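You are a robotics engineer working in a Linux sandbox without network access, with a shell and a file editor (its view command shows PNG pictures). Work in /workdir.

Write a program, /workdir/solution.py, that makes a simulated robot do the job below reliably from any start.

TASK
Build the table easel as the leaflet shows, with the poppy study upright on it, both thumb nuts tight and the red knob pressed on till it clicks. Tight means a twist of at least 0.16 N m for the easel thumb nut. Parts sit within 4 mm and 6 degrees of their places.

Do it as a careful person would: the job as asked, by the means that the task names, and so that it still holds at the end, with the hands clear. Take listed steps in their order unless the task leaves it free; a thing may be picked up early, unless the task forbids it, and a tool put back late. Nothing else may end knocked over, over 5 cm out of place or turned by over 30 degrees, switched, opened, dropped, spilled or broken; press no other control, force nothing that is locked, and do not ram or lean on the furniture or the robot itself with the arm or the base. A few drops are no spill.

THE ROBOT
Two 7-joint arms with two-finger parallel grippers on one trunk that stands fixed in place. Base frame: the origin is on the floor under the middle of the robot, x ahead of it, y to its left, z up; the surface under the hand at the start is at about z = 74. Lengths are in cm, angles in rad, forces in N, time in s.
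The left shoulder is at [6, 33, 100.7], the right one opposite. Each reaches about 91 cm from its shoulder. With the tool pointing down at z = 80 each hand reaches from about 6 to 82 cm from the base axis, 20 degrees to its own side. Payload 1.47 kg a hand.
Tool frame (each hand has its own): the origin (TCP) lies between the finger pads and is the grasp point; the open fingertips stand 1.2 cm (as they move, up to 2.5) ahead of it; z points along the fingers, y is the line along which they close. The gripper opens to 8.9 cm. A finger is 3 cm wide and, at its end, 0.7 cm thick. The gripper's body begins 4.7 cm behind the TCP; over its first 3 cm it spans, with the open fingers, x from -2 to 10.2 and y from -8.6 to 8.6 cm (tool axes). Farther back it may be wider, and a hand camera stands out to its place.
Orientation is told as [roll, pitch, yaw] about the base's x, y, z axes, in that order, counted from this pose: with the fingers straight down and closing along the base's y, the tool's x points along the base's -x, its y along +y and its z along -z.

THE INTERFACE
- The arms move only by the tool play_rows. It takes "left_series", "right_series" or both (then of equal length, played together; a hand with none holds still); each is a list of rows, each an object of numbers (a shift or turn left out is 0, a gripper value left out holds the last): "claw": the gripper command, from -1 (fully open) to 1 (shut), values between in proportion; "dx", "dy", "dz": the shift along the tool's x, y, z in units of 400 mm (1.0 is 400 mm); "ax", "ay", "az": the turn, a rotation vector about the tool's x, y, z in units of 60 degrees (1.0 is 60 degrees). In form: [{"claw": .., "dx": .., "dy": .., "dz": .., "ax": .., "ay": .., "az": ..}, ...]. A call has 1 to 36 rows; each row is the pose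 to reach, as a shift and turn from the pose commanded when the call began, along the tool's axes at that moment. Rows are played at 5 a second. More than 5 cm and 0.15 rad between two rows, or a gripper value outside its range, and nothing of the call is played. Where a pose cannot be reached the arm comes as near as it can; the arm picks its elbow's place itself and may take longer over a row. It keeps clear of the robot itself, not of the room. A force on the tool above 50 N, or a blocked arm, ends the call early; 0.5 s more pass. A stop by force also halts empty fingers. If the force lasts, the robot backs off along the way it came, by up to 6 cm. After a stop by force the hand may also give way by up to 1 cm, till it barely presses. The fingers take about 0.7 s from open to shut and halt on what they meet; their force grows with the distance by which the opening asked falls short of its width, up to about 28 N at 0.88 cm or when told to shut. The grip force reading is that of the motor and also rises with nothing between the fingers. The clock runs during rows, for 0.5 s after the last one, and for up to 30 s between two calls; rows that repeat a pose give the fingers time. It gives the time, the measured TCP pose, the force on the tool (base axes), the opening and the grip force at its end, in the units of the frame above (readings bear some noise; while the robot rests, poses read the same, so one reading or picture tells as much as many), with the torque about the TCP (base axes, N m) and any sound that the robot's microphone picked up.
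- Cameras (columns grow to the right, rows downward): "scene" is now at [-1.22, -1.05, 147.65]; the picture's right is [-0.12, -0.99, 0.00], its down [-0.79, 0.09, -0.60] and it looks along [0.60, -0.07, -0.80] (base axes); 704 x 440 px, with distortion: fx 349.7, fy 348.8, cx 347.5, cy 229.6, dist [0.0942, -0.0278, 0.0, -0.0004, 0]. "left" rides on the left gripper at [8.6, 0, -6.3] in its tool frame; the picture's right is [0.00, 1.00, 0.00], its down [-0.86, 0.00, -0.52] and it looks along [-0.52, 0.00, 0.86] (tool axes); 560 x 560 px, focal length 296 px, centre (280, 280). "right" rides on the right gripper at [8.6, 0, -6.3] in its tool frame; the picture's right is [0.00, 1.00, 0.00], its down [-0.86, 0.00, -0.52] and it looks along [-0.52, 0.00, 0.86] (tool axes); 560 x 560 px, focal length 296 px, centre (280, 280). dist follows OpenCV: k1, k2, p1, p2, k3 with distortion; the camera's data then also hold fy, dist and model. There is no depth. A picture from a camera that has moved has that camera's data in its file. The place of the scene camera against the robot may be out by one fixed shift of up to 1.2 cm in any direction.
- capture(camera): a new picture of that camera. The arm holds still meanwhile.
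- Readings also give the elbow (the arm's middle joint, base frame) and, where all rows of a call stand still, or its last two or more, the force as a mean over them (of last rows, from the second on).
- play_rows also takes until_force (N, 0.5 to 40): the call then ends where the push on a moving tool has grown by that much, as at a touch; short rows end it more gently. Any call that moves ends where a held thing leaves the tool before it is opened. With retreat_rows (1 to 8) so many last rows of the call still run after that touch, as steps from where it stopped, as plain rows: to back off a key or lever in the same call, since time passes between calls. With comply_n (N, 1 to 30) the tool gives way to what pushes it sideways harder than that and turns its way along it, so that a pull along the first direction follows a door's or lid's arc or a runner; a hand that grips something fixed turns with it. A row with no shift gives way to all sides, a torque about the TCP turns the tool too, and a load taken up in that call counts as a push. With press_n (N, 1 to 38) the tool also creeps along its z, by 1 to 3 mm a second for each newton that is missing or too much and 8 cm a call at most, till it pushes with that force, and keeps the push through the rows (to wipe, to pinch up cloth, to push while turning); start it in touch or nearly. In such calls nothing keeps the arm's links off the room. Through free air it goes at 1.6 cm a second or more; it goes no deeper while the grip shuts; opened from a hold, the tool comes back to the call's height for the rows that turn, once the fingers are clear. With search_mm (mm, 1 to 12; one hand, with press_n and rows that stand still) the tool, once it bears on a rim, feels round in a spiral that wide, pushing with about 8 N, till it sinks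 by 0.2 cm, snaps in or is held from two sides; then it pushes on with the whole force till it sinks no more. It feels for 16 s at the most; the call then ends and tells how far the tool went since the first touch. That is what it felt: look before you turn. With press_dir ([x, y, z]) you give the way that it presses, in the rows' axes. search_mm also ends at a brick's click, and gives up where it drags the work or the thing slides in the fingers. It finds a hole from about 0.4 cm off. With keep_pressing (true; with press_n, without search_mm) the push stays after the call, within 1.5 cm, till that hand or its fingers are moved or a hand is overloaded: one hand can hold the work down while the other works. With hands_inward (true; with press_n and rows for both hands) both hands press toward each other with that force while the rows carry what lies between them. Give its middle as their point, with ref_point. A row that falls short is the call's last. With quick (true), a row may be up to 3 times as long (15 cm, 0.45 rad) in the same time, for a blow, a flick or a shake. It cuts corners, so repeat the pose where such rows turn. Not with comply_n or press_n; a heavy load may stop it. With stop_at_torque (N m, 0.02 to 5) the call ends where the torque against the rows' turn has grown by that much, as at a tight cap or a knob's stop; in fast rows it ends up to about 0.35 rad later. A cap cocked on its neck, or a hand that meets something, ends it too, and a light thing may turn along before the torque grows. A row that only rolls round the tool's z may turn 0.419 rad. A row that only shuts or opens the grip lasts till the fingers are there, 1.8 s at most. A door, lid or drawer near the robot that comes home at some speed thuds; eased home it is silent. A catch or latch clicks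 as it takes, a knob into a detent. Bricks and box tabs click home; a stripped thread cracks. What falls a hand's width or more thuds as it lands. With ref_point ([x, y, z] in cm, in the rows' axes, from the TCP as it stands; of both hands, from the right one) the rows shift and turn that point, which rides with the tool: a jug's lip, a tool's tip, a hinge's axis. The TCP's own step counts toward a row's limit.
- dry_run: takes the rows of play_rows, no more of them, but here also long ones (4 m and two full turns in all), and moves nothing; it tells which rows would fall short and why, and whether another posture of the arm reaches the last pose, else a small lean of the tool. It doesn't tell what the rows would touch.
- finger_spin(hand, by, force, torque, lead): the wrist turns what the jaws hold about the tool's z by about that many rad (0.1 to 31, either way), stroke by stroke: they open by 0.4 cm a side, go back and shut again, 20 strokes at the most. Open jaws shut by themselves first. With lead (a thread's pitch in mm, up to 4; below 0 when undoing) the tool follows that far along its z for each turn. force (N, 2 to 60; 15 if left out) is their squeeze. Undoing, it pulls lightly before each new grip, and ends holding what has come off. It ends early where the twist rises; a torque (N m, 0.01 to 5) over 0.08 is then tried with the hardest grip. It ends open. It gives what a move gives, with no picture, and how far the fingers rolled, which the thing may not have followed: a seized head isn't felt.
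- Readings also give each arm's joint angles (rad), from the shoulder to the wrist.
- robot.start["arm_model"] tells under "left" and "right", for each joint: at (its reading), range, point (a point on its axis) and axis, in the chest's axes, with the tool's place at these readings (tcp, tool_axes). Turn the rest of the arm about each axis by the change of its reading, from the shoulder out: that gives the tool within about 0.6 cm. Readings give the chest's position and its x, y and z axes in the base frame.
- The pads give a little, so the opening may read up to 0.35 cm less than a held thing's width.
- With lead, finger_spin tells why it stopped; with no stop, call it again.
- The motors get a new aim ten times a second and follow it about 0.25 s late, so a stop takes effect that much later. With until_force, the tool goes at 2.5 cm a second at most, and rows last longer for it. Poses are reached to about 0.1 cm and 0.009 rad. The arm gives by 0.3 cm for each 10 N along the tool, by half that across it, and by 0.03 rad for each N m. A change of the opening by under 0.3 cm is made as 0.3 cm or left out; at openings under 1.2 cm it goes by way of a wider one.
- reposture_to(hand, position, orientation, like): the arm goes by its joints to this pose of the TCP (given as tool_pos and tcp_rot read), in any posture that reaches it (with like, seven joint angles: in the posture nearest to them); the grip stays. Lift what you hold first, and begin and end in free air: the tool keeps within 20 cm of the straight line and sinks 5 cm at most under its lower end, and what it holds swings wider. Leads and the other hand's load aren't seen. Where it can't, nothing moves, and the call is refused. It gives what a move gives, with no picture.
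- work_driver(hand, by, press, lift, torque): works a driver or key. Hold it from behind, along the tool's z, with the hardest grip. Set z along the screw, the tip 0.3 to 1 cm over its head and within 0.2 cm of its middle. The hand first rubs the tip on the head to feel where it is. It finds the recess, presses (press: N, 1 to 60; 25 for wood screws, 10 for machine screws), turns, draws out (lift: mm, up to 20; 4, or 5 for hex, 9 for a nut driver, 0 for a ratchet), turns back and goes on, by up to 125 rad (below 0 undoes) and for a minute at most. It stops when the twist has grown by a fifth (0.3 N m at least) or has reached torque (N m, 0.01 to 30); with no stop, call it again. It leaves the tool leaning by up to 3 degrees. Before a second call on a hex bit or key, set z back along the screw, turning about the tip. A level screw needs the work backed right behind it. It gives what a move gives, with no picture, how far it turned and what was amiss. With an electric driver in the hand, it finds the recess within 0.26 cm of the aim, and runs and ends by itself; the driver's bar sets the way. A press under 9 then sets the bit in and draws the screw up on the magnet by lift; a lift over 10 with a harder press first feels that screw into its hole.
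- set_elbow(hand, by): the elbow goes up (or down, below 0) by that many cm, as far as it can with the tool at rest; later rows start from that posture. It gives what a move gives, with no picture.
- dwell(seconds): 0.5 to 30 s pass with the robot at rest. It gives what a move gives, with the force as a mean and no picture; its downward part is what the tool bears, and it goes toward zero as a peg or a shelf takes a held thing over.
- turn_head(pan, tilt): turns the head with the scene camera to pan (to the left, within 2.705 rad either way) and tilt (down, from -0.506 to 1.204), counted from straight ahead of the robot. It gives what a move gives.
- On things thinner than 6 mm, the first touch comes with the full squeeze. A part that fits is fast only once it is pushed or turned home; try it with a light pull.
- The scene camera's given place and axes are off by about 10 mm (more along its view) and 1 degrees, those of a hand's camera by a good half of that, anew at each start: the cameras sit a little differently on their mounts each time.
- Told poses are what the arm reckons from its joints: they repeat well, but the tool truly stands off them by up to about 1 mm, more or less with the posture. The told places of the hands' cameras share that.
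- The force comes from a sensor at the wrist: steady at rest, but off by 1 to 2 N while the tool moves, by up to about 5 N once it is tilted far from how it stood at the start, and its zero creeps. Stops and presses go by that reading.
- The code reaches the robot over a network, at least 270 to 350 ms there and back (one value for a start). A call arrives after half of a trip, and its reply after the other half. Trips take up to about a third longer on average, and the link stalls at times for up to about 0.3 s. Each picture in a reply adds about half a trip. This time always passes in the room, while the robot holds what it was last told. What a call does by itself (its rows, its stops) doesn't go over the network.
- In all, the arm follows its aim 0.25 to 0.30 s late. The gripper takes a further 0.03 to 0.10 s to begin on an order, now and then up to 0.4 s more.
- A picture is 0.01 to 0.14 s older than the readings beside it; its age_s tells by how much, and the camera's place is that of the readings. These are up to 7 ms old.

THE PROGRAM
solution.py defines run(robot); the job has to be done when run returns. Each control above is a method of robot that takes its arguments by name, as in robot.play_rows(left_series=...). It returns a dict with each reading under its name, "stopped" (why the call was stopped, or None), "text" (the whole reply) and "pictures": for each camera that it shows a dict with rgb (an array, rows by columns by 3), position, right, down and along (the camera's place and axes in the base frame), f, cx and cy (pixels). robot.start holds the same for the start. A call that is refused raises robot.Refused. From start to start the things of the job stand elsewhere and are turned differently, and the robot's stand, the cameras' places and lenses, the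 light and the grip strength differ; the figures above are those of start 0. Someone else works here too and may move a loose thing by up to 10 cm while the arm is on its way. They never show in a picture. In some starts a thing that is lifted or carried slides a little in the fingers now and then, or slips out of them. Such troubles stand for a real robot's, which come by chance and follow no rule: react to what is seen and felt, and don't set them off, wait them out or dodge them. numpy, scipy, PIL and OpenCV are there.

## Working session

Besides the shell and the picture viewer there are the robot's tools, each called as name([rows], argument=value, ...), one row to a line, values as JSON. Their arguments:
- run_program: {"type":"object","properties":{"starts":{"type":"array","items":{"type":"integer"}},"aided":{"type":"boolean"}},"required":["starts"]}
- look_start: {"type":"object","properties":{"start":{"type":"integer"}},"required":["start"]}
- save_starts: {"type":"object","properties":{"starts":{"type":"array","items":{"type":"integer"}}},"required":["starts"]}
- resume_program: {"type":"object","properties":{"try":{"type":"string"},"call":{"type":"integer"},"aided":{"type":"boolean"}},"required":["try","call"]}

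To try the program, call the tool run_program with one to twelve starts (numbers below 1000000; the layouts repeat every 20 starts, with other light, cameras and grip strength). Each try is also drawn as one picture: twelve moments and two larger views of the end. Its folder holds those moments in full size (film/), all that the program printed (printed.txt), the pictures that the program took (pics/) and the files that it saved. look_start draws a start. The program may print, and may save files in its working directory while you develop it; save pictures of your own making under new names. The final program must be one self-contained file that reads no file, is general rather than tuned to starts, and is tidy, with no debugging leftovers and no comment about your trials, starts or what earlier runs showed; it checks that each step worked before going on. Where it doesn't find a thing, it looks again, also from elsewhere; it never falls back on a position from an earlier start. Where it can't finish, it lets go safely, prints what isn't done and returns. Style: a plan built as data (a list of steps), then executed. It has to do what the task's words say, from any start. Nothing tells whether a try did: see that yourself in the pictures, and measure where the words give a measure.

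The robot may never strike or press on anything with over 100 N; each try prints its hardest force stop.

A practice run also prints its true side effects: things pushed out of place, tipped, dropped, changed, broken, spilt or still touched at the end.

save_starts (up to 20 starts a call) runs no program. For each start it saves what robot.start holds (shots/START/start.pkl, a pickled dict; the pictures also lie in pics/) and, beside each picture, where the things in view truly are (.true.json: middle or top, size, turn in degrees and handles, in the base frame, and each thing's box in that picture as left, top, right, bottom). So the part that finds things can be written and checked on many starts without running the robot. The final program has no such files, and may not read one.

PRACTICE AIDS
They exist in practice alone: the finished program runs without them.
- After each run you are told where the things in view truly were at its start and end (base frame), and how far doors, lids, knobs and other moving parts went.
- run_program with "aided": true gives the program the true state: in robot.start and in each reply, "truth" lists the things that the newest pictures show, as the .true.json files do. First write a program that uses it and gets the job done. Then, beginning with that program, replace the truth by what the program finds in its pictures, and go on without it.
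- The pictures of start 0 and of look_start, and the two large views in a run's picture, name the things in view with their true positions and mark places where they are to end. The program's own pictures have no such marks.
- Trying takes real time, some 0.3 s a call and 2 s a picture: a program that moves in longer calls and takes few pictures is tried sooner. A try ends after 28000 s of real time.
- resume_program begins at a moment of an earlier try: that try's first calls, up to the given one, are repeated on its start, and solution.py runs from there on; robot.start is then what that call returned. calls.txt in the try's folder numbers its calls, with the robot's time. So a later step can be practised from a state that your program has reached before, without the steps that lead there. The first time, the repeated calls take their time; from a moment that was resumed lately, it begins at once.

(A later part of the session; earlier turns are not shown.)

```bash
cd /workdir; ls; wc -l src/*.py; cat src/a_math.py src/b_shapes.py src/c_hand.py
```

```text
all.py
ba0.py
cal006.pkl
cal12L.npy
cal12left.npy
cal12right.npy
d1.py
d2.py
d3.py
d4.py
d5.py
dev.py
devrun.py
e1.py
e2.py
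ed.py
fake.py
fk.sh
geo.py
ih.py
k1.py
kin0.py
lg.sh
lib0.py
logger.py
mk.py
montage.py
mx.py
p1.py
pics
q1.py
q2.py
rp.py
runs
sh.py
shots
solution.py
src
src_016
st.py
start0
t0.py
t1.py
t2.py
t3.py
t4.py
t5.py
t6.py
t7.py
t8.py
v
x1.py
x2.py
zm.py
   185 src/a_math.py
   135 src/b_shapes.py
    30 src/c_hand.py
   272 src/d_vision.py
   218 src/e_arm.py
   266 src/f_parts.py
   379 src/g_scene.py
   243 src/h_motion.py
   262 src/i_handle.py
   464 src/j_build.py
  2454 total
"""Builds the table easel from its loose parts, in the order of the leaflet.

The hand cameras are calibrated on the fingers and the easel base. Every part is found by its
colour and outline and then located by fitting its edges. A part is gripped in a way that suits
both its pick-up and its place, lined up with its place by sight, and pushed home by feel.
Lengths are in cm, angles in rad, poses are 4 x 4 matrices in the robot's base frame.
"""
import collections
import functools
import itertools
from dataclasses import dataclass

import cv2
import numpy as np
from scipy import ndimage
from scipy.sparse.csgraph import dijkstra
from scipy.spatial.transform import Rotation

# ---------------------------------------------------------------------------- poses and boxes

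X, Y, Z = np.eye(3)
SAME = np.eye(4)
PI = np.pi
TABLE = 74.0


def unit(v):
    v = np.asarray(v, float)
    return v / np.maximum(np.linalg.norm(v, axis=-1, keepdims=True), 1e-12)


def pose(position=(0, 0, 0), axes=None):
    T = np.eye(4)
    T[:3, 3] = position
    if axes is not None:
        T[:3, :3] = axes
    return T


def shift(x=0.0, y=0.0, z=0.0):
    return pose((x, y, z))


def turn(axis, angle):
    return pose(axes=cv2.Rodrigues(np.asarray(axis, float) * angle)[0])


def inv(T):
    return pose(-T[:3, :3].T @ T[:3, 3], T[:3, :3].T)


def moved(T, points):
    return np.asarray(points, float) @ T[:3, :3].T + T[:3, 3]


def from_twist(v):
    """The pose for a shift (first three numbers) and a rotation vector (last three)."""
    return pose(v[:3], cv2.Rodrigues(np.array(v[3:], float))[0])


def to_twist(T):
    return np.r_[T[:3, 3], Rotation.from_matrix(T[:3, :3]).as_rotvec()]


def gap(A, B):
    """Distance and angle between two poses."""
    v = to_twist(inv(A) @ B)
    return np.linalg.norm(v[:3]), np.linalg.norm(v[3:])


def between(A, B, shares):
    v = to_twist(inv(A) @ B)
    return [A @ from_twist(v * s) for s in shares]


def yaw_of(T):
    return np.arctan2(T[1, 0], T[0, 0])


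def along(T, way, shares):
    """The pose, or each of the poses, shifted by each share of a vector."""
    poses = np.repeat(np.asarray(T)[..., None, :, :], len(shares), -3)
    poses[..., :3, 3] += np.outer(shares, way)
    return poses


def aligned(T, other, axis):
    """The axes of T, turned just enough to share one of their own directions with the other pose."""
    a, b = T[:3, :3] @ axis, other[:3, :3] @ axis
    return turn(unit(np.cross(a, b)), np.arccos(np.clip(a @ b, -1, 1)))[:3, :3] @ T[:3, :3]


def wrapped(angle):
    return (angle + PI) % (2 * PI) - PI


class Boxes:
    """A set of oriented boxes: middles, axes (as columns) and half sizes."""

    def __init__(self, middle=(), axes=(), half=()):
        self.middle = np.reshape(np.asarray(middle, float), (-1, 3))
        self.axes = np.reshape(np.asarray(axes, float), (-1, 3, 3))
        self.half = np.reshape(np.asarray(half, float), (-1, 3))

    @staticmethod
    def of(*corner_pairs):
        lo, hi = np.array(corner_pairs, float).transpose(1, 0, 2)
        return Boxes((lo + hi) / 2, [np.eye(3)] * len(lo), abs(hi - lo) / 2)

    @staticmethod
    def join(sets):
        sets = [Boxes()] + list(sets)
        return Boxes(*(np.concatenate([getattr(s, k) for s in sets])
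                       for k in ("middle", "axes", "half")))

    def __len__(self):
        return len(self.middle)

    def __add__(self, other):
        return Boxes.join([self, other])

    def __getitem__(self, index):
        return Boxes(self.middle[index], self.axes[index], self.half[index])

    def at(self, T):
        """The boxes carried to one pose, or to each of several poses in turn."""
        T = np.reshape(T, (-1, 1, 4, 4))
        middle = (T[..., :3, :3] @ self.middle[..., None])[..., 0] + T[..., :3, 3]
        return Boxes(middle, T[..., :3, :3] @ self.axes, np.tile(self.half, (len(T), 1)))

    def grown(self, by):
        return Boxes(self.middle, self.axes, np.maximum(self.half + by, 0.01))

    def extent(self):
        return (abs(self.axes) @ self.half[..., None])[..., 0]

    def corners(self):
        signs = np.array(list(itertools.product((-1, 1), repeat=3)))
        return self.middle[:, None] + (self.half[:, None] * signs) @ self.axes.transpose(0, 2, 1)

    def hide(self, points, eye):
        """Which of the points have a box between them and the eye."""
        if not len(self) or not len(points):
            return np.zeros(len(points), bool)
        start = ((eye - self.middle)[:, None] @ self.axes)
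        way = (points - eye) @ self.axes
        way = np.where(abs(way) < 1e-9, 1e-9, way)
        a, b = (-self.half[:, None] - start) / way, (self.half[:, None] - start) / way
        enter, leave = np.minimum(a, b).max(2), np.maximum(a, b).min(2)
        return ((enter < leave) & (enter < 1) & (leave > 0)).any(0)

    def touch(self, others, within=0.0):
        return bool((self.clearance(others, within + 0.1) < within).any())

    def gaps(self, poses, others, enough=3.0):
        """The least gap to the others, with the boxes carried to each of the poses."""
        return self.at(poses).clearance(others, enough).reshape(-1, len(self)).min(1)

    def clearance(self, others, enough=3.0):
        """For each box its gap to the nearest of the others, by separating axes."""
        result = np.full(len(self), float(enough))
        if not len(self) or not len(others):
            return result
        near = np.ones((len(self), len(others)), bool)
        mine, theirs = self.extent() + enough, others.extent()
        for k in range(3):
            near &= (abs(self.middle[:, k, None] - others.middle[:, k])
                     < mine[:, k, None] + theirs[:, k])
        i, j = np.nonzero(near)
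        C = self.axes[i].transpose(0, 2, 1) @ others.axes[j]
        t = ((others.middle[j] - self.middle[i])[:, None] @ self.axes[i])[:, 0]
        a, b, A = self.half[i], others.half[j], abs(C)
        best = np.maximum((abs(t) - a - (A @ b[..., None])[..., 0]).max(1),
                          (abs(t[:, None] @ C)[:, 0] - b - (a[:, None] @ A)[:, 0]).max(1))
        for m, n in itertools.product(range(3), repeat=2):
            m1, m2, n1, n2 = (m + 1) % 3, (m + 2) % 3, (n + 1) % 3, (n + 2) % 3
            apart = (abs(t[:, m2] * C[:, m1, n] - t[:, m1] * C[:, m2, n])
                     - a[:, m1] * A[:, m2, n] - a[:, m2] * A[:, m1, n]
                     - b[:, n1] * A[:, m, n2] - b[:, n2] * A[:, m, n1])
            length = np.sqrt(np.maximum(1 - C[:, m, n] ** 2, 0))
            best = np.maximum(best, np.where(length > 0.05, apart / (length + 1e-9), -np.inf))
        np.minimum.at(result, i, best)
        return result


# ---------------------------------------------------------------------------- shapes

def spread(n):
    """n numbers in 0..1 such that those under any limit lie evenly along the list."""
    return (np.arange(n) * 0.61803398875 + 0.3) % 1


class Shape:
    """What a thing looks like (edge points, round flanks) and the room that it takes (boxes)."""
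    SPACING = 0.12

    def __init__(self):
        self.edges = np.zeros((0, 14))    # point, tangent, the two faces' normals, rank, spacing
        self.flanks = []
        self.marks = []
        self.hull = Boxes()
        self.core = Boxes()

    @property
    def body(self):
        """The hull without pegs and studs."""
        volume = self.hull.half.prod(1)
        return self.hull[volume > 0.03 * volume.max()]

    def mark(self, colour, normal, *points):
        """Points that show a telling colour from the side of the normal."""
        self.marks.append((colour, np.array(points, float), normal))
        return self

    def _add(self, points, tangents, normal_a, normal_b, spacing):
        n = len(points)
        columns = [np.broadcast_to(v, (n, 3)) for v in (points, tangents, normal_a, normal_b)]
        self.edges = np.vstack([self.edges, np.column_stack(columns + [spread(n), [spacing] * n])])
        return self

    def line(self, a, b, normal_a, normal_b):
        a, b = np.asarray(a, float), np.asarray(b, float)
        length = np.linalg.norm(b - a)
        inset = min(0.12, length / 3) / length
        shares = np.linspace(inset, 1 - inset, max(1, int(length / self.SPACING) - 1))
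        return self._add(a + shares[:, None] * (b - a), unit(b - a), normal_a, normal_b,
                         self.SPACING)

    def ring(self, middle, axis, radius, hole=False, faces=((1, 0), (0, 1))):
        """A round edge; faces gives its two faces' normals as (along the axis, outward)."""
        n = max(24, int(2 * PI * radius / self.SPACING))
        a = (np.arange(n)[:, None] + 0.5) * 2 * PI / n
        u = unit(np.cross(axis, X if abs(axis[0]) < 0.5 else Y))
        out = np.cos(a) * u + np.sin(a) * np.cross(axis, u)
        normals = [unit(s * axis + r * out) for s, r in (((1, 0), (1, 0)) if hole else faces)]
        return self._add(middle + radius * out, np.cross(axis, out), *normals, 2 * PI * radius / n)

    def window(self, x, y, z, half_x, half_y, side=1):
        """The rim of an oblong hole in a level face."""
        c = [(x + i * half_x, y + j * half_y, z) for i, j in ((-1, -1), (1, -1), (1, 1), (-1, 1))]
        for k in range(4):
            self.line(c[k - 1], c[k], side * Z, np.cross(Z, unit(np.subtract(c[k], c[k - 1]))))
        return self

    def prism(self, outline, axis, lo, hi, ends=(True, True)):
        """A counter-clockwise outline, drawn out along x (outline in y, z) or z (in x, y)."""
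        u, v, w = (Y, Z, X) if axis == "x" else (X, Y, Z)
        corners = np.array([a * u + b * v for a, b in outline])
        sides = np.roll(corners, -1, 0) - corners
        normals = unit(np.cross(sides, w))
        for k, corner in enumerate(corners):
            for level, face in itertools.compress(((lo, -w), (hi, w)), ends):
                self.line(corner + level * w, corner + sides[k] + level * w, normals[k], face)
            if np.cross(normals[k - 1], normals[k]) @ w > 0.55:
                self.line(corner + lo * w, corner + hi * w, normals[k - 1], normals[k])
        return self

    def solid(self, lo, hi):
        self.hull += Boxes.of((lo, hi))
        self.core += Boxes.of((lo, hi)).grown(-0.03)
        return self

    def slab(self, lo, hi, *holes):
        """A solid with oblong holes (x, y, half x, half y) through it, in their order along x."""
        ends = [lo[0], *(x + side * half for x, _, half, _ in holes for side in (-1, 1)), hi[0]]
        pieces = [((a, lo[1], lo[2]), (b, hi[1], hi[2])) for a, b in zip(ends[::2], ends[1::2])]
        for x, y, half_x, half_y in holes:
            self.window(x, y, lo[2], half_x, half_y, -1).window(x, y, hi[2], half_x, half_y)
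            pieces += [((x - half_x - 0.1, a, lo[2]), (x + half_x + 0.1, b, hi[2]))
                       for a, b in ((lo[1], y - half_y), (y + half_y, hi[1]))]
        self.hull += Boxes.of((lo, hi))
        self.core += Boxes.of(*pieces).grown(-0.03)
        return self

    def block(self, lo, hi):
        outline = [(lo[0], lo[1]), (hi[0], lo[1]), (hi[0], hi[1]), (lo[0], hi[1])]
        return self.prism(outline, "z", lo[2], hi[2]).solid(lo, hi)

    def rod(self, radius, lo, hi, axis=Z, ends=(True, True)):
        """A cylinder about an axis through the origin."""
        self.flanks.append((lo * axis, hi * axis, radius))
        for level, side, shown in zip((lo, hi), (-1, 1), ends):
            if shown:
                self.ring(level * axis, side * axis, radius)
        upright = np.eye(4) if axis[2] else turn(X, -PI / 2)
        for angle in np.arange(4) * PI / 4 if radius > 1.5 else (0, PI / 2):
            wide, narrow = radius * np.array((0.97, 0.4) if radius > 1.5 else (1.0, 0.65))
            self.hull += Boxes.of(((-wide, -narrow, lo), (wide, narrow, hi))).at(
                upright @ turn(Z, angle))
        inner = 0.68 * radius
        self.core += Boxes.of(((-inner, -inner, lo + 0.03), (inner, inner, hi - 0.03))).at(upright)
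        return self

    def outline(self, eye, spacing):
        """Points and tangents of the edges that face the eye, about spacing (rad) apart."""
        e = self.edges
        sight = eye - e[:, :3]
        distance = np.linalg.norm(sight, axis=1)
        facing = np.maximum((e[:, 6:9] * sight).sum(1), (e[:, 9:12] * sight).sum(1)) / distance
        across = np.linalg.norm(np.cross(e[:, 3:6], sight), axis=1) / distance
        keep = (facing > 0.03) & (e[:, 12] * spacing < e[:, 13] * across / distance)
        points, tangents = [e[keep, :3]], [e[keep, 3:6]]
        for a, b, radius in self.flanks:
            axis = unit(b - a)
            out = eye - a - axis * ((eye - a) @ axis)
            far = np.linalg.norm(out)
            if far > 1.2 * radius:
                away = np.linalg.norm(eye - (a + b) / 2)
                n = max(1, int(np.linalg.norm(b - a) * far / away ** 2 / spacing))
                line = a + (np.arange(n)[:, None] + 0.5) / n * (b - a)
                for side in (-1, 1):
                    lean = radius / far
                    normal = (lean * out + side * np.sqrt(1 - lean ** 2) * np.cross(axis, out))
                    points.append(line + radius * normal / far)
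                    tangents.append(np.tile(axis, (n, 1)))
        points, tangents = np.vstack(points), np.vstack(tangents)
        keep = ~self.core.hide(points, eye)
        return points[keep], tangents[keep]


# ---------------------------------------------------------------------------- the gripper

DOWN = np.diag([-1.0, 1.0, -1.0])
CAMERA = shift(8.62, 0, -6.28) @ turn(Y, -0.5439) @ turn(Z, PI / 2)
WIDE_OPEN = 8.9
TIP_CORNER = 1.35
DRIFT = (0.08, 0.003)    # how far a tool truly stands off its told pose, in cm and rad


def finger_reach(opening):
    """How far the fingertips stand ahead of the TCP; they swing on 5.5 cm links."""
    return np.sqrt(5.5 ** 2 - (opening / 2 - 0.904) ** 2) - 2.954


def hand_boxes(opening):
    """The gripper in its tool frame: fingertips, pads, knuckles, body, and last the camera."""
    tip, pad = finger_reach(opening), opening / 2
    fingers = [((-wide, side * pad, tip - root), (wide, side * (pad + thick), tip - end))
               for wide, thick, root, end in ((TIP_CORNER, 0.65, 0.3, 0), (1.6, 0.65, 1.3, 0.3),
                                              (1.6, 1.25, 3.7, 1.3), (1.3, 2.2, 5.0, 3.7))
               for side in (-1, 1)]
    links = 6 + 0.3 * opening
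    return Boxes.of(*fingers, ((-1.3, -links, -9.5), (1.3, -pad, tip - 5)),
                    ((-1.3, pad, -9.5), (1.3, links, tip - 5)),
                    ((-2.1, -4, -7.7), (2.1, 4, -4.7)), ((-3.8, -5, -15), (3.8, 5, -7.7)),
                    ((-5.8, -3, -11.7), (-3.3, 3, -8)), ((-4.2, -4.2, -29), (4.2, 4.2, -15)),
                    ((3.5, -0.7, -12.5), (6.5, 0.7, -9.3)), ((6.5, -0.7, -10.5), (8.5, 0.7, -7.8)),
                    ((7.5, -1.5, -9.4), (11.0, 1.5, -5.8)))
```

```bash
cd /workdir; cat src/d_vision.py src/e_arm.py
```

```text
# ---------------------------------------------------------------------------- fitting edges

COLOURS = dict(    # lower and upper bounds on View.tint
    table=((-0.9, -0.06, -0.09), (0.5, 0.065, 0.11)),
    beech=((-0.45, 0.06, 0.05), (0.5, 0.3, 0.32)),
    walnut=((-2.0, 0.08, -0.15), (-0.28, 0.38, 0.22)),
    brass=((-1.5, -0.15, 0.36), (1.0, 0.4, 3.0)),
    red=((-2.0, 0.45, -1.0), (1.0, 3.0, 0.03)),
    clay=((-3.0, 0.38, -0.05), (1.0, 1.2, 0.5)),
    green=((-3.0, -3.0, -0.3), (0.0, -0.16, 0.2)),
    white=((-1.5, -0.15, -1.0), (1.0, 0.1, -0.1)),
    poppy=((-2.0, 0.3, -1.0), (1.0, 3.0, 1.0)),
    dark=((-5.0, -1.0, -1.0), (-0.55, 1.0, 1.0)))


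class Guess:
    """A pose, with what is expected of it: a home pose and the covariance of a twist from there."""

    def __init__(self, T=SAME, cm=0.1, rad=0.01):
        self.T = self.nominal = T
        self.doubt(cm, rad)

    def doubt(self, cm, rad, loose=1):
        """Opens the pose to a new fit. In the directions marked loose it is expected where it
        last was, in the others where it nominally belongs."""
        self.home = self.nominal @ from_twist(to_twist(inv(self.nominal) @ self.T) * loose)
        self.cov = np.diag(np.r_[np.ones(3) * cm, np.ones(3) * rad] ** 2)

    def settle(self, loose):
        """Takes it as having moved for good in the directions marked loose."""
        self.nominal = self.nominal @ from_twist(to_twist(inv(self.nominal) @ self.T) * loose)


def resolve(chain):
    """The product of a chain of poses and guesses, and the frame of each guess in it."""
    T, frames = np.eye(4), []
    for link in chain:
        T = T @ (link.T if isinstance(link, Guess) else link)
        if isinstance(link, Guess):
            frames.append((link, T))
    return T, frames


class View:
    """One picture. The chain to its camera is the tool's told pose, its drift from there, and the
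    camera's mount."""
    MIX = np.float32([[0.33, 0.45, 0.22], [1.3, -1.3, 0.0], [0.45, 0.45, -0.9]])

    def __init__(self, picture, chain, robot):
        self.rgb = np.asarray(picture["rgb"])[..., :3]
        self.chain, self.robot = chain, robot
        _, self.drift, self.mount = chain
        self.f = float(picture["f"])
        self.centre = np.array([picture["cx"], picture["cy"]], float) - 0.5
        self.size = np.array(self.rgb.shape[1::-1])
        mixed = cv2.transform(self.rgb.astype(np.float32), self.MIX)
        smooth = cv2.GaussianBlur(mixed, (0, 0), 0.6)
        smooth[..., 1:] = cv2.GaussianBlur(mixed[..., 1:], (0, 0), 1.0)
        light = cv2.blur(smooth[..., 0], (21, 21))[..., None] + 40
        self.slopes = [cv2.Scharr(smooth, cv2.CV_32F, *d) / (32 * light) for d in ((1, 0), (0, 1))]

    @property
    def T(self):
        return resolve(self.chain)[0]

    def project(self, points):
        local = moved(inv(self.T), points)
        depth = np.maximum(local[..., 2:], 1e-3)
        return self.f * local[..., :2] / depth + self.centre, depth[..., 0]

    def contains(self, pixels, border=4):
        return ((pixels > border) & (pixels < self.size - 1 - border)).all(-1)

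    def clear_of(self, boxes):
        """A mask of the pixels that none of the boxes covers."""
        mask = np.ones(self.rgb.shape[:2], np.uint8)
        for corners in moved(inv(self.T), boxes.corners()):
            a, b = corners[corners[:, 2] > 1, None], corners[corners[:, 2] <= 1]
            if len(a):
                cuts = a + (b - a) * (1 - a[..., 2:]) / (b - a)[..., 2:]
                points = np.vstack([a[:, 0], cuts.reshape(-1, 3)])
                pixels = self.f * points[:, :2] / points[:, 2:] + self.centre
                cv2.fillConvexPoly(mask, cv2.convexHull(np.int32(pixels.round())), 0)
        return mask

    def tint(self):
        """Log brightness, red over green and green over blue, against the table nearby."""
        logs = np.log(cv2.GaussianBlur(self.rgb.astype(np.float32), (0, 0), 0.8) + 8)
        tint = cv2.transform(logs, np.float32([[1 / 3] * 3, [1, -1, 0], [0, 1, -1]]))
        coarse = tint[4::8, 4::8]
        top = 1 - self.clear_of(Boxes.of(((40, -56, TABLE - 1), (86, 40, TABLE))))
        sample = coarse[(top * self.clear_of(self.robot))[4::8, 4::8] & (coarse[..., 2] > 0.12) > 0]
        sample = sample[::1 + len(sample) // 600] if len(sample) else coarse[::3, ::3].reshape(-1, 3)
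        kin = np.exp(-(((sample[:, None] - sample) / (0.25, 0.02, 0.03)) ** 2).sum(2) / 2)
        table = sample[kin.sum(1).argmax()]
        for width in (12, 7, 4):
            like = np.exp(-(((coarse - table) / (0.25, 0.025, 0.05)) ** 2).sum(2) / 2)
            table = ((cv2.GaussianBlur(like[..., None] * coarse, (0, 0), width) + 0.01 * table)
                     / (cv2.GaussianBlur(like, (0, 0), width)[..., None] + 0.01))
        return tint - cv2.resize(np.float32(table), tuple(self.size))

    def shows(self, colour):
        return cv2.inRange(self.tint, *COLOURS[colour]) // 255

    def strength(self, pixels, normals, reach):
        """How clear an edge lies at each step along the normals, from -reach to reach."""
        steps = np.arange(-reach, reach + 1, dtype=np.float32)
        grid = pixels[:, None] + steps[:, None] * normals[:, None]
        along = (normals[:, ::-1] * (1, -1))[:, None]
        grids = [np.float32(grid + k * along) for k in (-1.3, 0, 1.3)]
        gx, gy = (sum(cv2.remap(s, g, None, cv2.INTER_LINEAR) for g in grids) / 3
                  for s in self.slopes)
        nx, ny = np.float32(normals.T)[:, :, None, None]
        across = np.linalg.norm(gx * nx + gy * ny, axis=2)
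        return np.maximum(across - 0.5 * np.linalg.norm(gx * ny - gy * nx, axis=2), 0)


class Sighting:
    """The edges of one shape that a view should show, and where the picture has them."""
    STEP = 4.0
    FAINT = 0.02

    def __init__(self, view, shape, chain, blockers=None):
        self.view, self.shape, self.chain = view, shape, chain
        self.blockers = Boxes() if blockers is None else blockers
        self.select()

    def select(self):
        T, eye = resolve(self.chain)[0], self.view.T[:3, 3]
        points, tangents = self.shape.outline(moved(inv(T), eye), self.STEP / self.view.f)
        pixels, depth = self.view.project(moved(T, points))
        keep = np.flatnonzero(self.view.contains(pixels) & (depth > 2))
        keep = keep[~self.blockers.hide(moved(T, points[keep]), eye)]
        self.points, self.tangents = points[keep], tangents[keep]
        self.miss = np.full(len(keep), np.inf)
        self.trust = np.zeros(len(keep))

    def __len__(self):
        return len(self.points)

    def linearise(self, free):
        """Pixels, edge normals, and how the edges move along those with the free guesses."""
        T, own = resolve(self.chain)
        C, others = resolve(self.view.chain)
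        world = moved(T, self.points)
        local = moved(inv(C), world)
        flat = local[:, :2] / local[:, 2:]
        t = self.tangents @ T[:3, :3].T @ C[:3, :3]
        normals = unit(t[:, :2] - flat * t[:, 2:])[:, ::-1] * (1, -1)
        pull = np.column_stack([normals, -(normals * flat).sum(1)]) * self.view.f / local[:, 2:]
        pull = pull @ C[:3, :3].T
        J = np.zeros((len(world), 6 * len(free)))
        for frames, sign in ((own, 1), (others, -1)):
            for guess, F in frames:
                if guess in free:
                    k = 6 * free.index(guess)
                    J[:, k:k + 3] += sign * pull @ F[:3, :3]
                    J[:, k + 3:k + 6] += sign * np.cross(world - F[:3, 3], pull) @ F[:3, :3]
        return self.view.f * flat + self.view.centre, normals, J

    def match(self, reach):
        """Takes for each point the clearest edge nearby."""
        pixels, normals, _ = self.linearise([])
        g = self.view.strength(pixels, normals, int(np.ceil(reach)) + 1)
        left, mid, right = g[:, :-2], g[:, 1:-1], g[:, 2:]
        steps = np.arange(mid.shape[1]) - mid.shape[1] // 2
        peak = (mid >= left) & (mid > right)
        offset = steps + peak * 0.5 * (right - left) / np.maximum(2 * mid - left - right, 1e-9)
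        clear = peak * mid ** 2 / (mid ** 2 + self.FAINT ** 2)
        rows, best = np.arange(len(g)), (clear / (1 + (offset / reach * 1.5) ** 2)).argmax(1)
        self.found = pixels + offset[rows, best, None] * normals
        self.trust = clear[rows, best]
        self.miss = offset[rows, best]

    def support(self):
        """The number of points that lie on an edge of the picture."""
        return float((np.minimum(self.trust / 0.4, 1) * (abs(self.miss) < 1.2)).sum())


def support(sightings):
    """The share of the expected edges that the pictures bear out."""
    return sum(s.support() for s in sightings) / max(sum(len(s) for s in sightings), 12)


def in_view(sightings):
    """Whether enough of a shape lies in view to judge by."""
    return sum(len(s) for s in sightings) >= 25


def marked(sightings):
    """The share of the shapes' marks that show the colour that they should have."""
    right, count = 0.5, 1
    for s in sightings:
        T, eye = resolve(s.chain)[0], s.view.T[:3, 3]
        for colour, points, normal in s.shape.marks:
            points = moved(T, points)
            pixels, _ = s.view.project(points)
            keep = (s.view.contains(pixels) & ~s.blockers.hide(points, eye)
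                    & (unit(eye - points) @ T[:3, :3] @ normal > 0.2))
            if keep.any():
                columns, rows = np.int32(pixels[keep].round()).T
                right, count = right + s.view.shows(colour)[rows, columns].mean(), count + 1
    return right / count


def search(sightings, guess, cov):
    """Moves a guess to where the edges agree best, anywhere within the covariance."""
    root = np.linalg.cholesky(cov + 1e-12 * np.eye(6))
    tables, slopes = [], []
    parts = [(s, *s.linearise([guess])) for s in sightings if len(s)]
    if not parts:
        return False
    swing = np.percentile(np.linalg.norm(np.vstack([p[3] for p in parts]) @ root, axis=1), 90)
    if swing < 0.8:
        return False
    reach = int(min(3 * swing + 2, 70))
    every = max(1, sum(len(p[0]) for p in parts) // 220)
    for s, pixels, normals, J in parts:
        g = s.view.strength(pixels[::every], normals[::every], reach)
        tables.append(g ** 2 / (g ** 2 + (1.5 * s.FAINT) ** 2))
        slopes.append(J[::every] @ root)
    table, slope = np.vstack(tables), np.float32(np.vstack(slopes))
    table = np.pad(table - ndimage.uniform_filter1d(table, 9) * 0.5, ((0, 0), (1, 1)))
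    first = (np.arange(len(table)) * table.shape[1])[:, None]
    random = np.random.default_rng(0)
    tried, blur = np.vstack([np.zeros(6), random.normal(size=(2500, 6)) * 1.2]), min(swing / 4, 4)
    for _ in range(6):
        soft = ndimage.gaussian_filter1d(table, max(blur, 0.6)).ravel()
        at = np.clip(slope @ np.float32(tried.T) + reach + 1.5, 0, table.shape[1] - 1)
        score = soft[first + at.astype(np.int32)].mean(0)
        score = score / max(score.max(), 1e-6) - 0.008 * (tried ** 2).sum(1)
        best = tried[np.argsort(-score)[:40]]
        stiffness = slope.T @ slope / len(slope) / max(blur, 0.5) ** 2 + 4 * np.eye(6)
        jitter = random.normal(size=(1000, 6)) @ np.linalg.inv(np.linalg.cholesky(stiffness))
        tried, blur = np.vstack([best, np.repeat(best, 25, 0) + 0.6 * jitter]), blur * 0.6
    guess.T = guess.T @ from_twist(root @ best[0])
    return True


def fit(sightings, free, rough=(), reaches=(3.5, 2.5, 1.8)):
    """Adjusts the free guesses so that the edges meet. Each (guess, covariance) in rough is
    searched for first."""
    prior = np.zeros((6 * len(free),) * 2)
    for k, g in enumerate(free):
        prior[6 * k:6 * k + 6, 6 * k:6 * k + 6] = np.linalg.inv(g.cov + 1e-12 * np.eye(6))
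    for guess, cov in rough:
        touched = [s for s in sightings if any(link is guess for link in s.chain + s.view.chain)]
        if search(touched, guess, cov):
            for s in touched:
                s.select()
    sightings = [s for s in sightings if len(s)]
    H = prior
    for reach in reaches:
        for s in sightings:
            s.match(reach)
        for scale in (reach / 2, reach / 3, reach / 3):
            away = np.concatenate([to_twist(inv(g.home) @ g.T) for g in free])
            H, b = prior.copy(), -prior @ away
            for s in sightings:
                pixels, normals, J = s.linearise(free)
                s.miss = ((s.found - pixels) * normals).sum(1)
                weight = 1.5 * s.trust / (1 + (s.miss / scale) ** 2) ** 2
                H += J.T @ (weight[:, None] * J)
                b += J.T @ (weight * s.miss)
            for g, step in zip(free, np.linalg.solve(H, b).reshape(-1, 6)):
                g.T = g.T @ from_twist(step)
    cov = np.linalg.inv(H)
    for k, g in enumerate(free):
        g.home, g.cov = g.T, cov[6 * k:6 * k + 6, 6 * k:6 * k + 6]


# ---------------------------------------------------------------------------- the arms

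class Trouble(Exception):
    """A step did not go as planned."""


class Linkage:
    """The kinematics of one arm, for many postures at once."""
    WRISTS = ((0.0, 1.3), (1.5, 1.0), (-1.5, 1.0), (0.0, -0.7))
    NATURAL = np.array([0.0, 0.0, 0.5, 0.0, 0.12, 0.0, 0.0])
    MARGIN = np.array([0.4, 0.4, 0.4, 0.7, 0.4, 0.4, 0.4])
    LEVER = 25.0

    def __init__(self, start, side):
        model = start["arm_model"][side]
        chest = pose(start["chest position"], Rotation.from_matrix(
            np.transpose(start["chest axes"])).as_matrix())
        self.zero = np.array(model["at"], float)
        self.points = moved(chest, model["point"])
        self.axes = unit(model["axis"]) @ chest[:3, :3].T
        self.tool = chest @ pose(model["tcp"], Rotation.from_matrix(
            np.transpose(model["tool_axes"])).as_matrix())
        self.shoulder = self.points[0]
        self.low, self.high = np.transpose(model["range"]) + [[0.1], [-0.1]]
        self.low[3], self.high[3] = 0.45, 3.0
        self.screws = np.zeros((7, 4, 4))
        self.screws[:, :3, :3] = np.cross(np.eye(3), self.axes[:, None])
        self.screws[:, :3, 3] = np.cross(self.points, self.axes)

    def forward(self, q):
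        """Tool poses, and each joint's point and axis."""
        angle = (q - self.zero)[..., None, None]
        steps = (np.eye(4) + np.sin(angle) * self.screws
                 + (1 - np.cos(angle)) * (self.screws @ self.screws))
        for k in range(1, 7):
            steps[:, k] = steps[:, k - 1] @ steps[:, k]
        turned = steps[..., :3, :3]
        return (steps[:, 6] @ self.tool, (turned @ self.points[..., None])[..., 0]
                + steps[..., :3, 3], (turned @ self.axes[..., None])[..., 0])

    def strain(self, q):
        """How awkward the postures are, and the slope of that."""
        over = np.maximum(q - self.high + self.MARGIN, 0) + np.minimum(q - self.low - 0.4, 0)
        flat = np.maximum(0.45 - abs(q[:, 5]), 0)
        slope = 2 * self.NATURAL * q + 8 * over
        slope[:, 5] -= 8 * flat * np.sign(q[:, 5])
        return (self.NATURAL * q ** 2 + 4 * over ** 2).sum(1) + 4 * flat ** 2, slope

    def follow(self, q, goals, rounds=8, relax=0.0):
        """Postures near q that reach the goals, and whether they do."""
        for k in range(rounds + 1):
            T, points, axes = self.forward(q)
            error = np.hstack([(goals[:, :3, 3] - T[:, :3, 3]) / self.LEVER, Rotation.from_matrix(
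                goals[:, :3, :3] @ T[:, :3, :3].transpose(0, 2, 1)).as_rotvec()])
            if k == rounds:
                return q, np.linalg.norm(error, axis=1) < 0.004
            J = np.concatenate([np.cross(axes, T[:, None, :3, 3] - points) / self.LEVER, axes], 2)
            drift = -relax * self.strain(q)[1] * (k < rounds - 4)
            error -= (drift[:, None] @ J)[:, 0]
            step = drift + (J @ np.linalg.solve(J.transpose(0, 2, 1) @ J + 5e-4 * np.eye(6),
                                                error[..., None]))[..., 0]
            q = q + step / np.maximum(abs(step).max(1, keepdims=True) / 0.45, 1)
            if relax and k < rounds // 3:
                q[:, 6] = wrapped(q[:, 6])
                q[:, :6] = np.clip(q[:, :6], self.low[:6], self.high[:6])
            else:
                q = np.clip(q, self.low, self.high)

    def solve(self, goals):
        """Easy postures for the goals: the goals' indices and the postures."""
        wrist = goals[:, :3, 3] - 22 * goals[:, :3, 2] - self.shoulder
        index = np.repeat(np.flatnonzero(np.linalg.norm(wrist, axis=1) < 74), len(self.WRISTS))
        q = np.tile([0, 0.1, 0, 1.5, 0, 0, 0], (len(index), 1))
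        if not len(index):
            return index, q
        q[:, 0] = np.arctan2(wrist[index, 1], wrist[index, 0]) * np.sign(self.axes[0, 2])
        q[:, 4:6] = np.tile(self.WRISTS, (len(index) // len(self.WRISTS), 1))
        T, _, axes = self.forward(q)
        now, wanted = T[:, :3, 0], goals[index, :3, 0]
        q[:, 6] = np.arctan2((np.cross(now, wanted) * axes[:, 6]).sum(1), (now * wanted).sum(1))
        q, reached = self.follow(q, goals[index], 30, relax=0.15)
        return index[reached], q[reached]

    def gaps(self, q, obstacles, enough=3.0):
        """The least gap between the links and the obstacles in each posture."""
        return self.links(q).clearance(obstacles, enough).reshape(-1, 4).min(1)

    def links(self, q):
        """Four boxes for each posture: upper arm, two parts of the forearm, wrist."""
        T, p, axes = self.forward(q)
        back = T[:, :3, 2]
        elbow_end = p[:, 3] + 0.45 * (p[:, 4] - p[:, 3])
        a = np.stack([p[:, 1], p[:, 3], elbow_end, p[:, 5]], 1)
        b = np.stack([p[:, 3], elbow_end, p[:, 5], T[:, :3, 3] - 24.7 * back], 1)
        along = unit(b - a)
        across = unit(np.cross(axes[:, [3, 3, 3, 5]], along))
        half = np.zeros(a.shape) + [[6.5, 8.5, 6.0], [6.0, 8.5, 5.0], [5.0, 5.5, 3.5], [4.6, 6.0, 4.2]]
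        half[..., 2] += np.linalg.norm(b - a, axis=2) / 2
        return Boxes((a + b) / 2, np.stack([across, np.cross(along, across), along], 3), half)


class Arm:
    """One arm with its gripper and camera."""

    def __init__(self, robot, side):
        self.robot, self.side = robot, side
        self.linkage = Linkage(robot.start, side)
        self.load, self.grip = None, None
        self.engaged = False    # whether it has brought its load to the easel and must stay there
        self.read(robot.start)
        self.aim = self.tool
        told = robot.start["pictures"][side]
        axes = Rotation.from_matrix(np.transpose([told[key] for key in ("right", "down", "along")]))
        self.mount = Guess(inv(self.tool) @ pose(told["position"], axes.as_matrix()),
                           cm=(0.45, 0.45, 0.9), rad=0.01)

    def read(self, reply):
        self.reply = reply
        value = {key.removeprefix(self.side + "_"): v for key, v in reply.items()}
        self.tool = pose(value["tool_pos"],
                         Rotation.from_euler("xyz", value["tcp_rot"]).as_matrix() @ DOWN)
        self.chain = [self.tool]
        self.joints = np.array(value["joint angles"], float)
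        self.opening = float(value["opening"])
        self.force = np.array(value["contact_force"], float)

    def command(self, name, **arguments):
        """Makes a call; tells whether it was taken."""
        try:
            self.read(getattr(self.robot, name)(**arguments))
        except self.robot.Refused as refusal:
            LOG("refused", name, refusal)
            return False
        LOG("  ", self.side, name, self.reply["stopped"], "force", self.force, "opening", self.opening)
        if self.load and "left the tool" in (self.reply["stopped"] or ""):
            self.aim = self.tool
            raise Trouble(f"the {self.load.kind.name} slipped out of the fingers")
        return True

    def play(self, poses, opening=None, **options):
        """Plays the poses as rows; tells whether the last one was reached."""
        for first in range(0, len(poses), 36):
            rows = []
            for T in poses[first:first + 36]:
                twist = to_twist(inv(self.aim) @ T) / np.repeat([40, PI / 3], 3)
                rows.append(dict(zip(("dx", "dy", "dz", "ax", "ay", "az"), map(float, twist))))
                if opening is not None:
                    rows[-1]["claw"] = float(np.clip(1 - 2 * opening / WIDE_OPEN, -1, 1))
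            if not self.command("play_rows", **{f"{self.side}_series": rows}, **options):
                raise Trouble(f"a move of the {self.side} arm was refused")
            distance, angle = gap(T, self.tool)
            self.aim = self.tool if self.reply["stopped"] or distance > 0.17 or angle > 0.015 else T
            if self.reply["stopped"] or distance > 0.6 or angle > 0.04:
                return False
        return True

    def path(self, *goals, step=3.5, start=None):
        poses = [self.aim if start is None else start]
        for goal in goals:
            distance, angle = gap(poses[-1], goal)
            n = int(max(distance / step, angle / 0.11)) + 1
            poses += between(poses[-1], goal, np.arange(1, n + 1) / n)
        return poses[1:]

    def move(self, *goals, step=3.5, opening=None, **options):
        return self.play(self.path(*goals, step=step), opening, **options)

    def press(self, poses, way, force, **options):
        """Plays rows while the tool presses along a way."""
        self.play(poses, press_n=force, press_dir=(way @ self.aim[:3, :3]).tolist(), **options)
        self.aim = self.tool

    def set_fingers(self, opening):
        if abs(opening - self.opening) > 0.25:
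            self.play([self.aim], opening)

    def swing(self, q, goal=None):
        """Goes straight by the joints to a posture. A swing that is refused is made in two
        halves, or as rows if it is short."""
        tools = self.linkage.forward(np.linspace(self.joints, q, 9))[0]
        goal = tools[-1] if goal is None else goal
        angles = Rotation.from_matrix(goal[:3, :3] @ DOWN).as_euler("xyz")
        if self.command("reposture_to", hand=self.side, position=goal[:3, 3].tolist(),
                        orientation=angles.tolist(), like=q.tolist()):
            self.aim = goal
        elif abs(q - self.joints).max() > 0.45:
            self.swing((self.joints + q) / 2)
            self.swing(q, goal)
        else:
            self.move(*tools[2:-1:2], goal)
        if self.reply["stopped"] or gap(goal, self.tool)[0] > 1.0:
            self.aim = self.tool
            raise Trouble(f"the {self.side} arm was stopped on its way")

    def holds(self):
        """Whether the fingers are still as far apart as their load is wide."""
        return self.opening > self.grip.width - 0.5

    def hand(self, opening=None):
        """The gripper and what it holds, in the tool frame."""
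        boxes = hand_boxes(self.opening if opening is None else opening)
        if self.load:
            boxes += self.load.shape.hull.at(self.load.local)
        return boxes

    def boxes(self):
        return self.linkage.links(self.joints[None]) + self.hand().at(self.tool)

    def capture(self, other):
        """A picture. The other arm may stand in it."""
        picture = self.robot.capture(camera=self.side)["pictures"][self.side]
        self.chain = [self.tool, Guess(SAME, *DRIFT)]
        robot = hand_boxes(self.opening)[:-3].grown(0.1).at(self.tool)
        robot += other.linkage.links(other.joints[None])
        robot += hand_boxes(other.opening).grown(0.15).at(other.tool)
        return View(picture, self.chain + [self.mount], robot)
```

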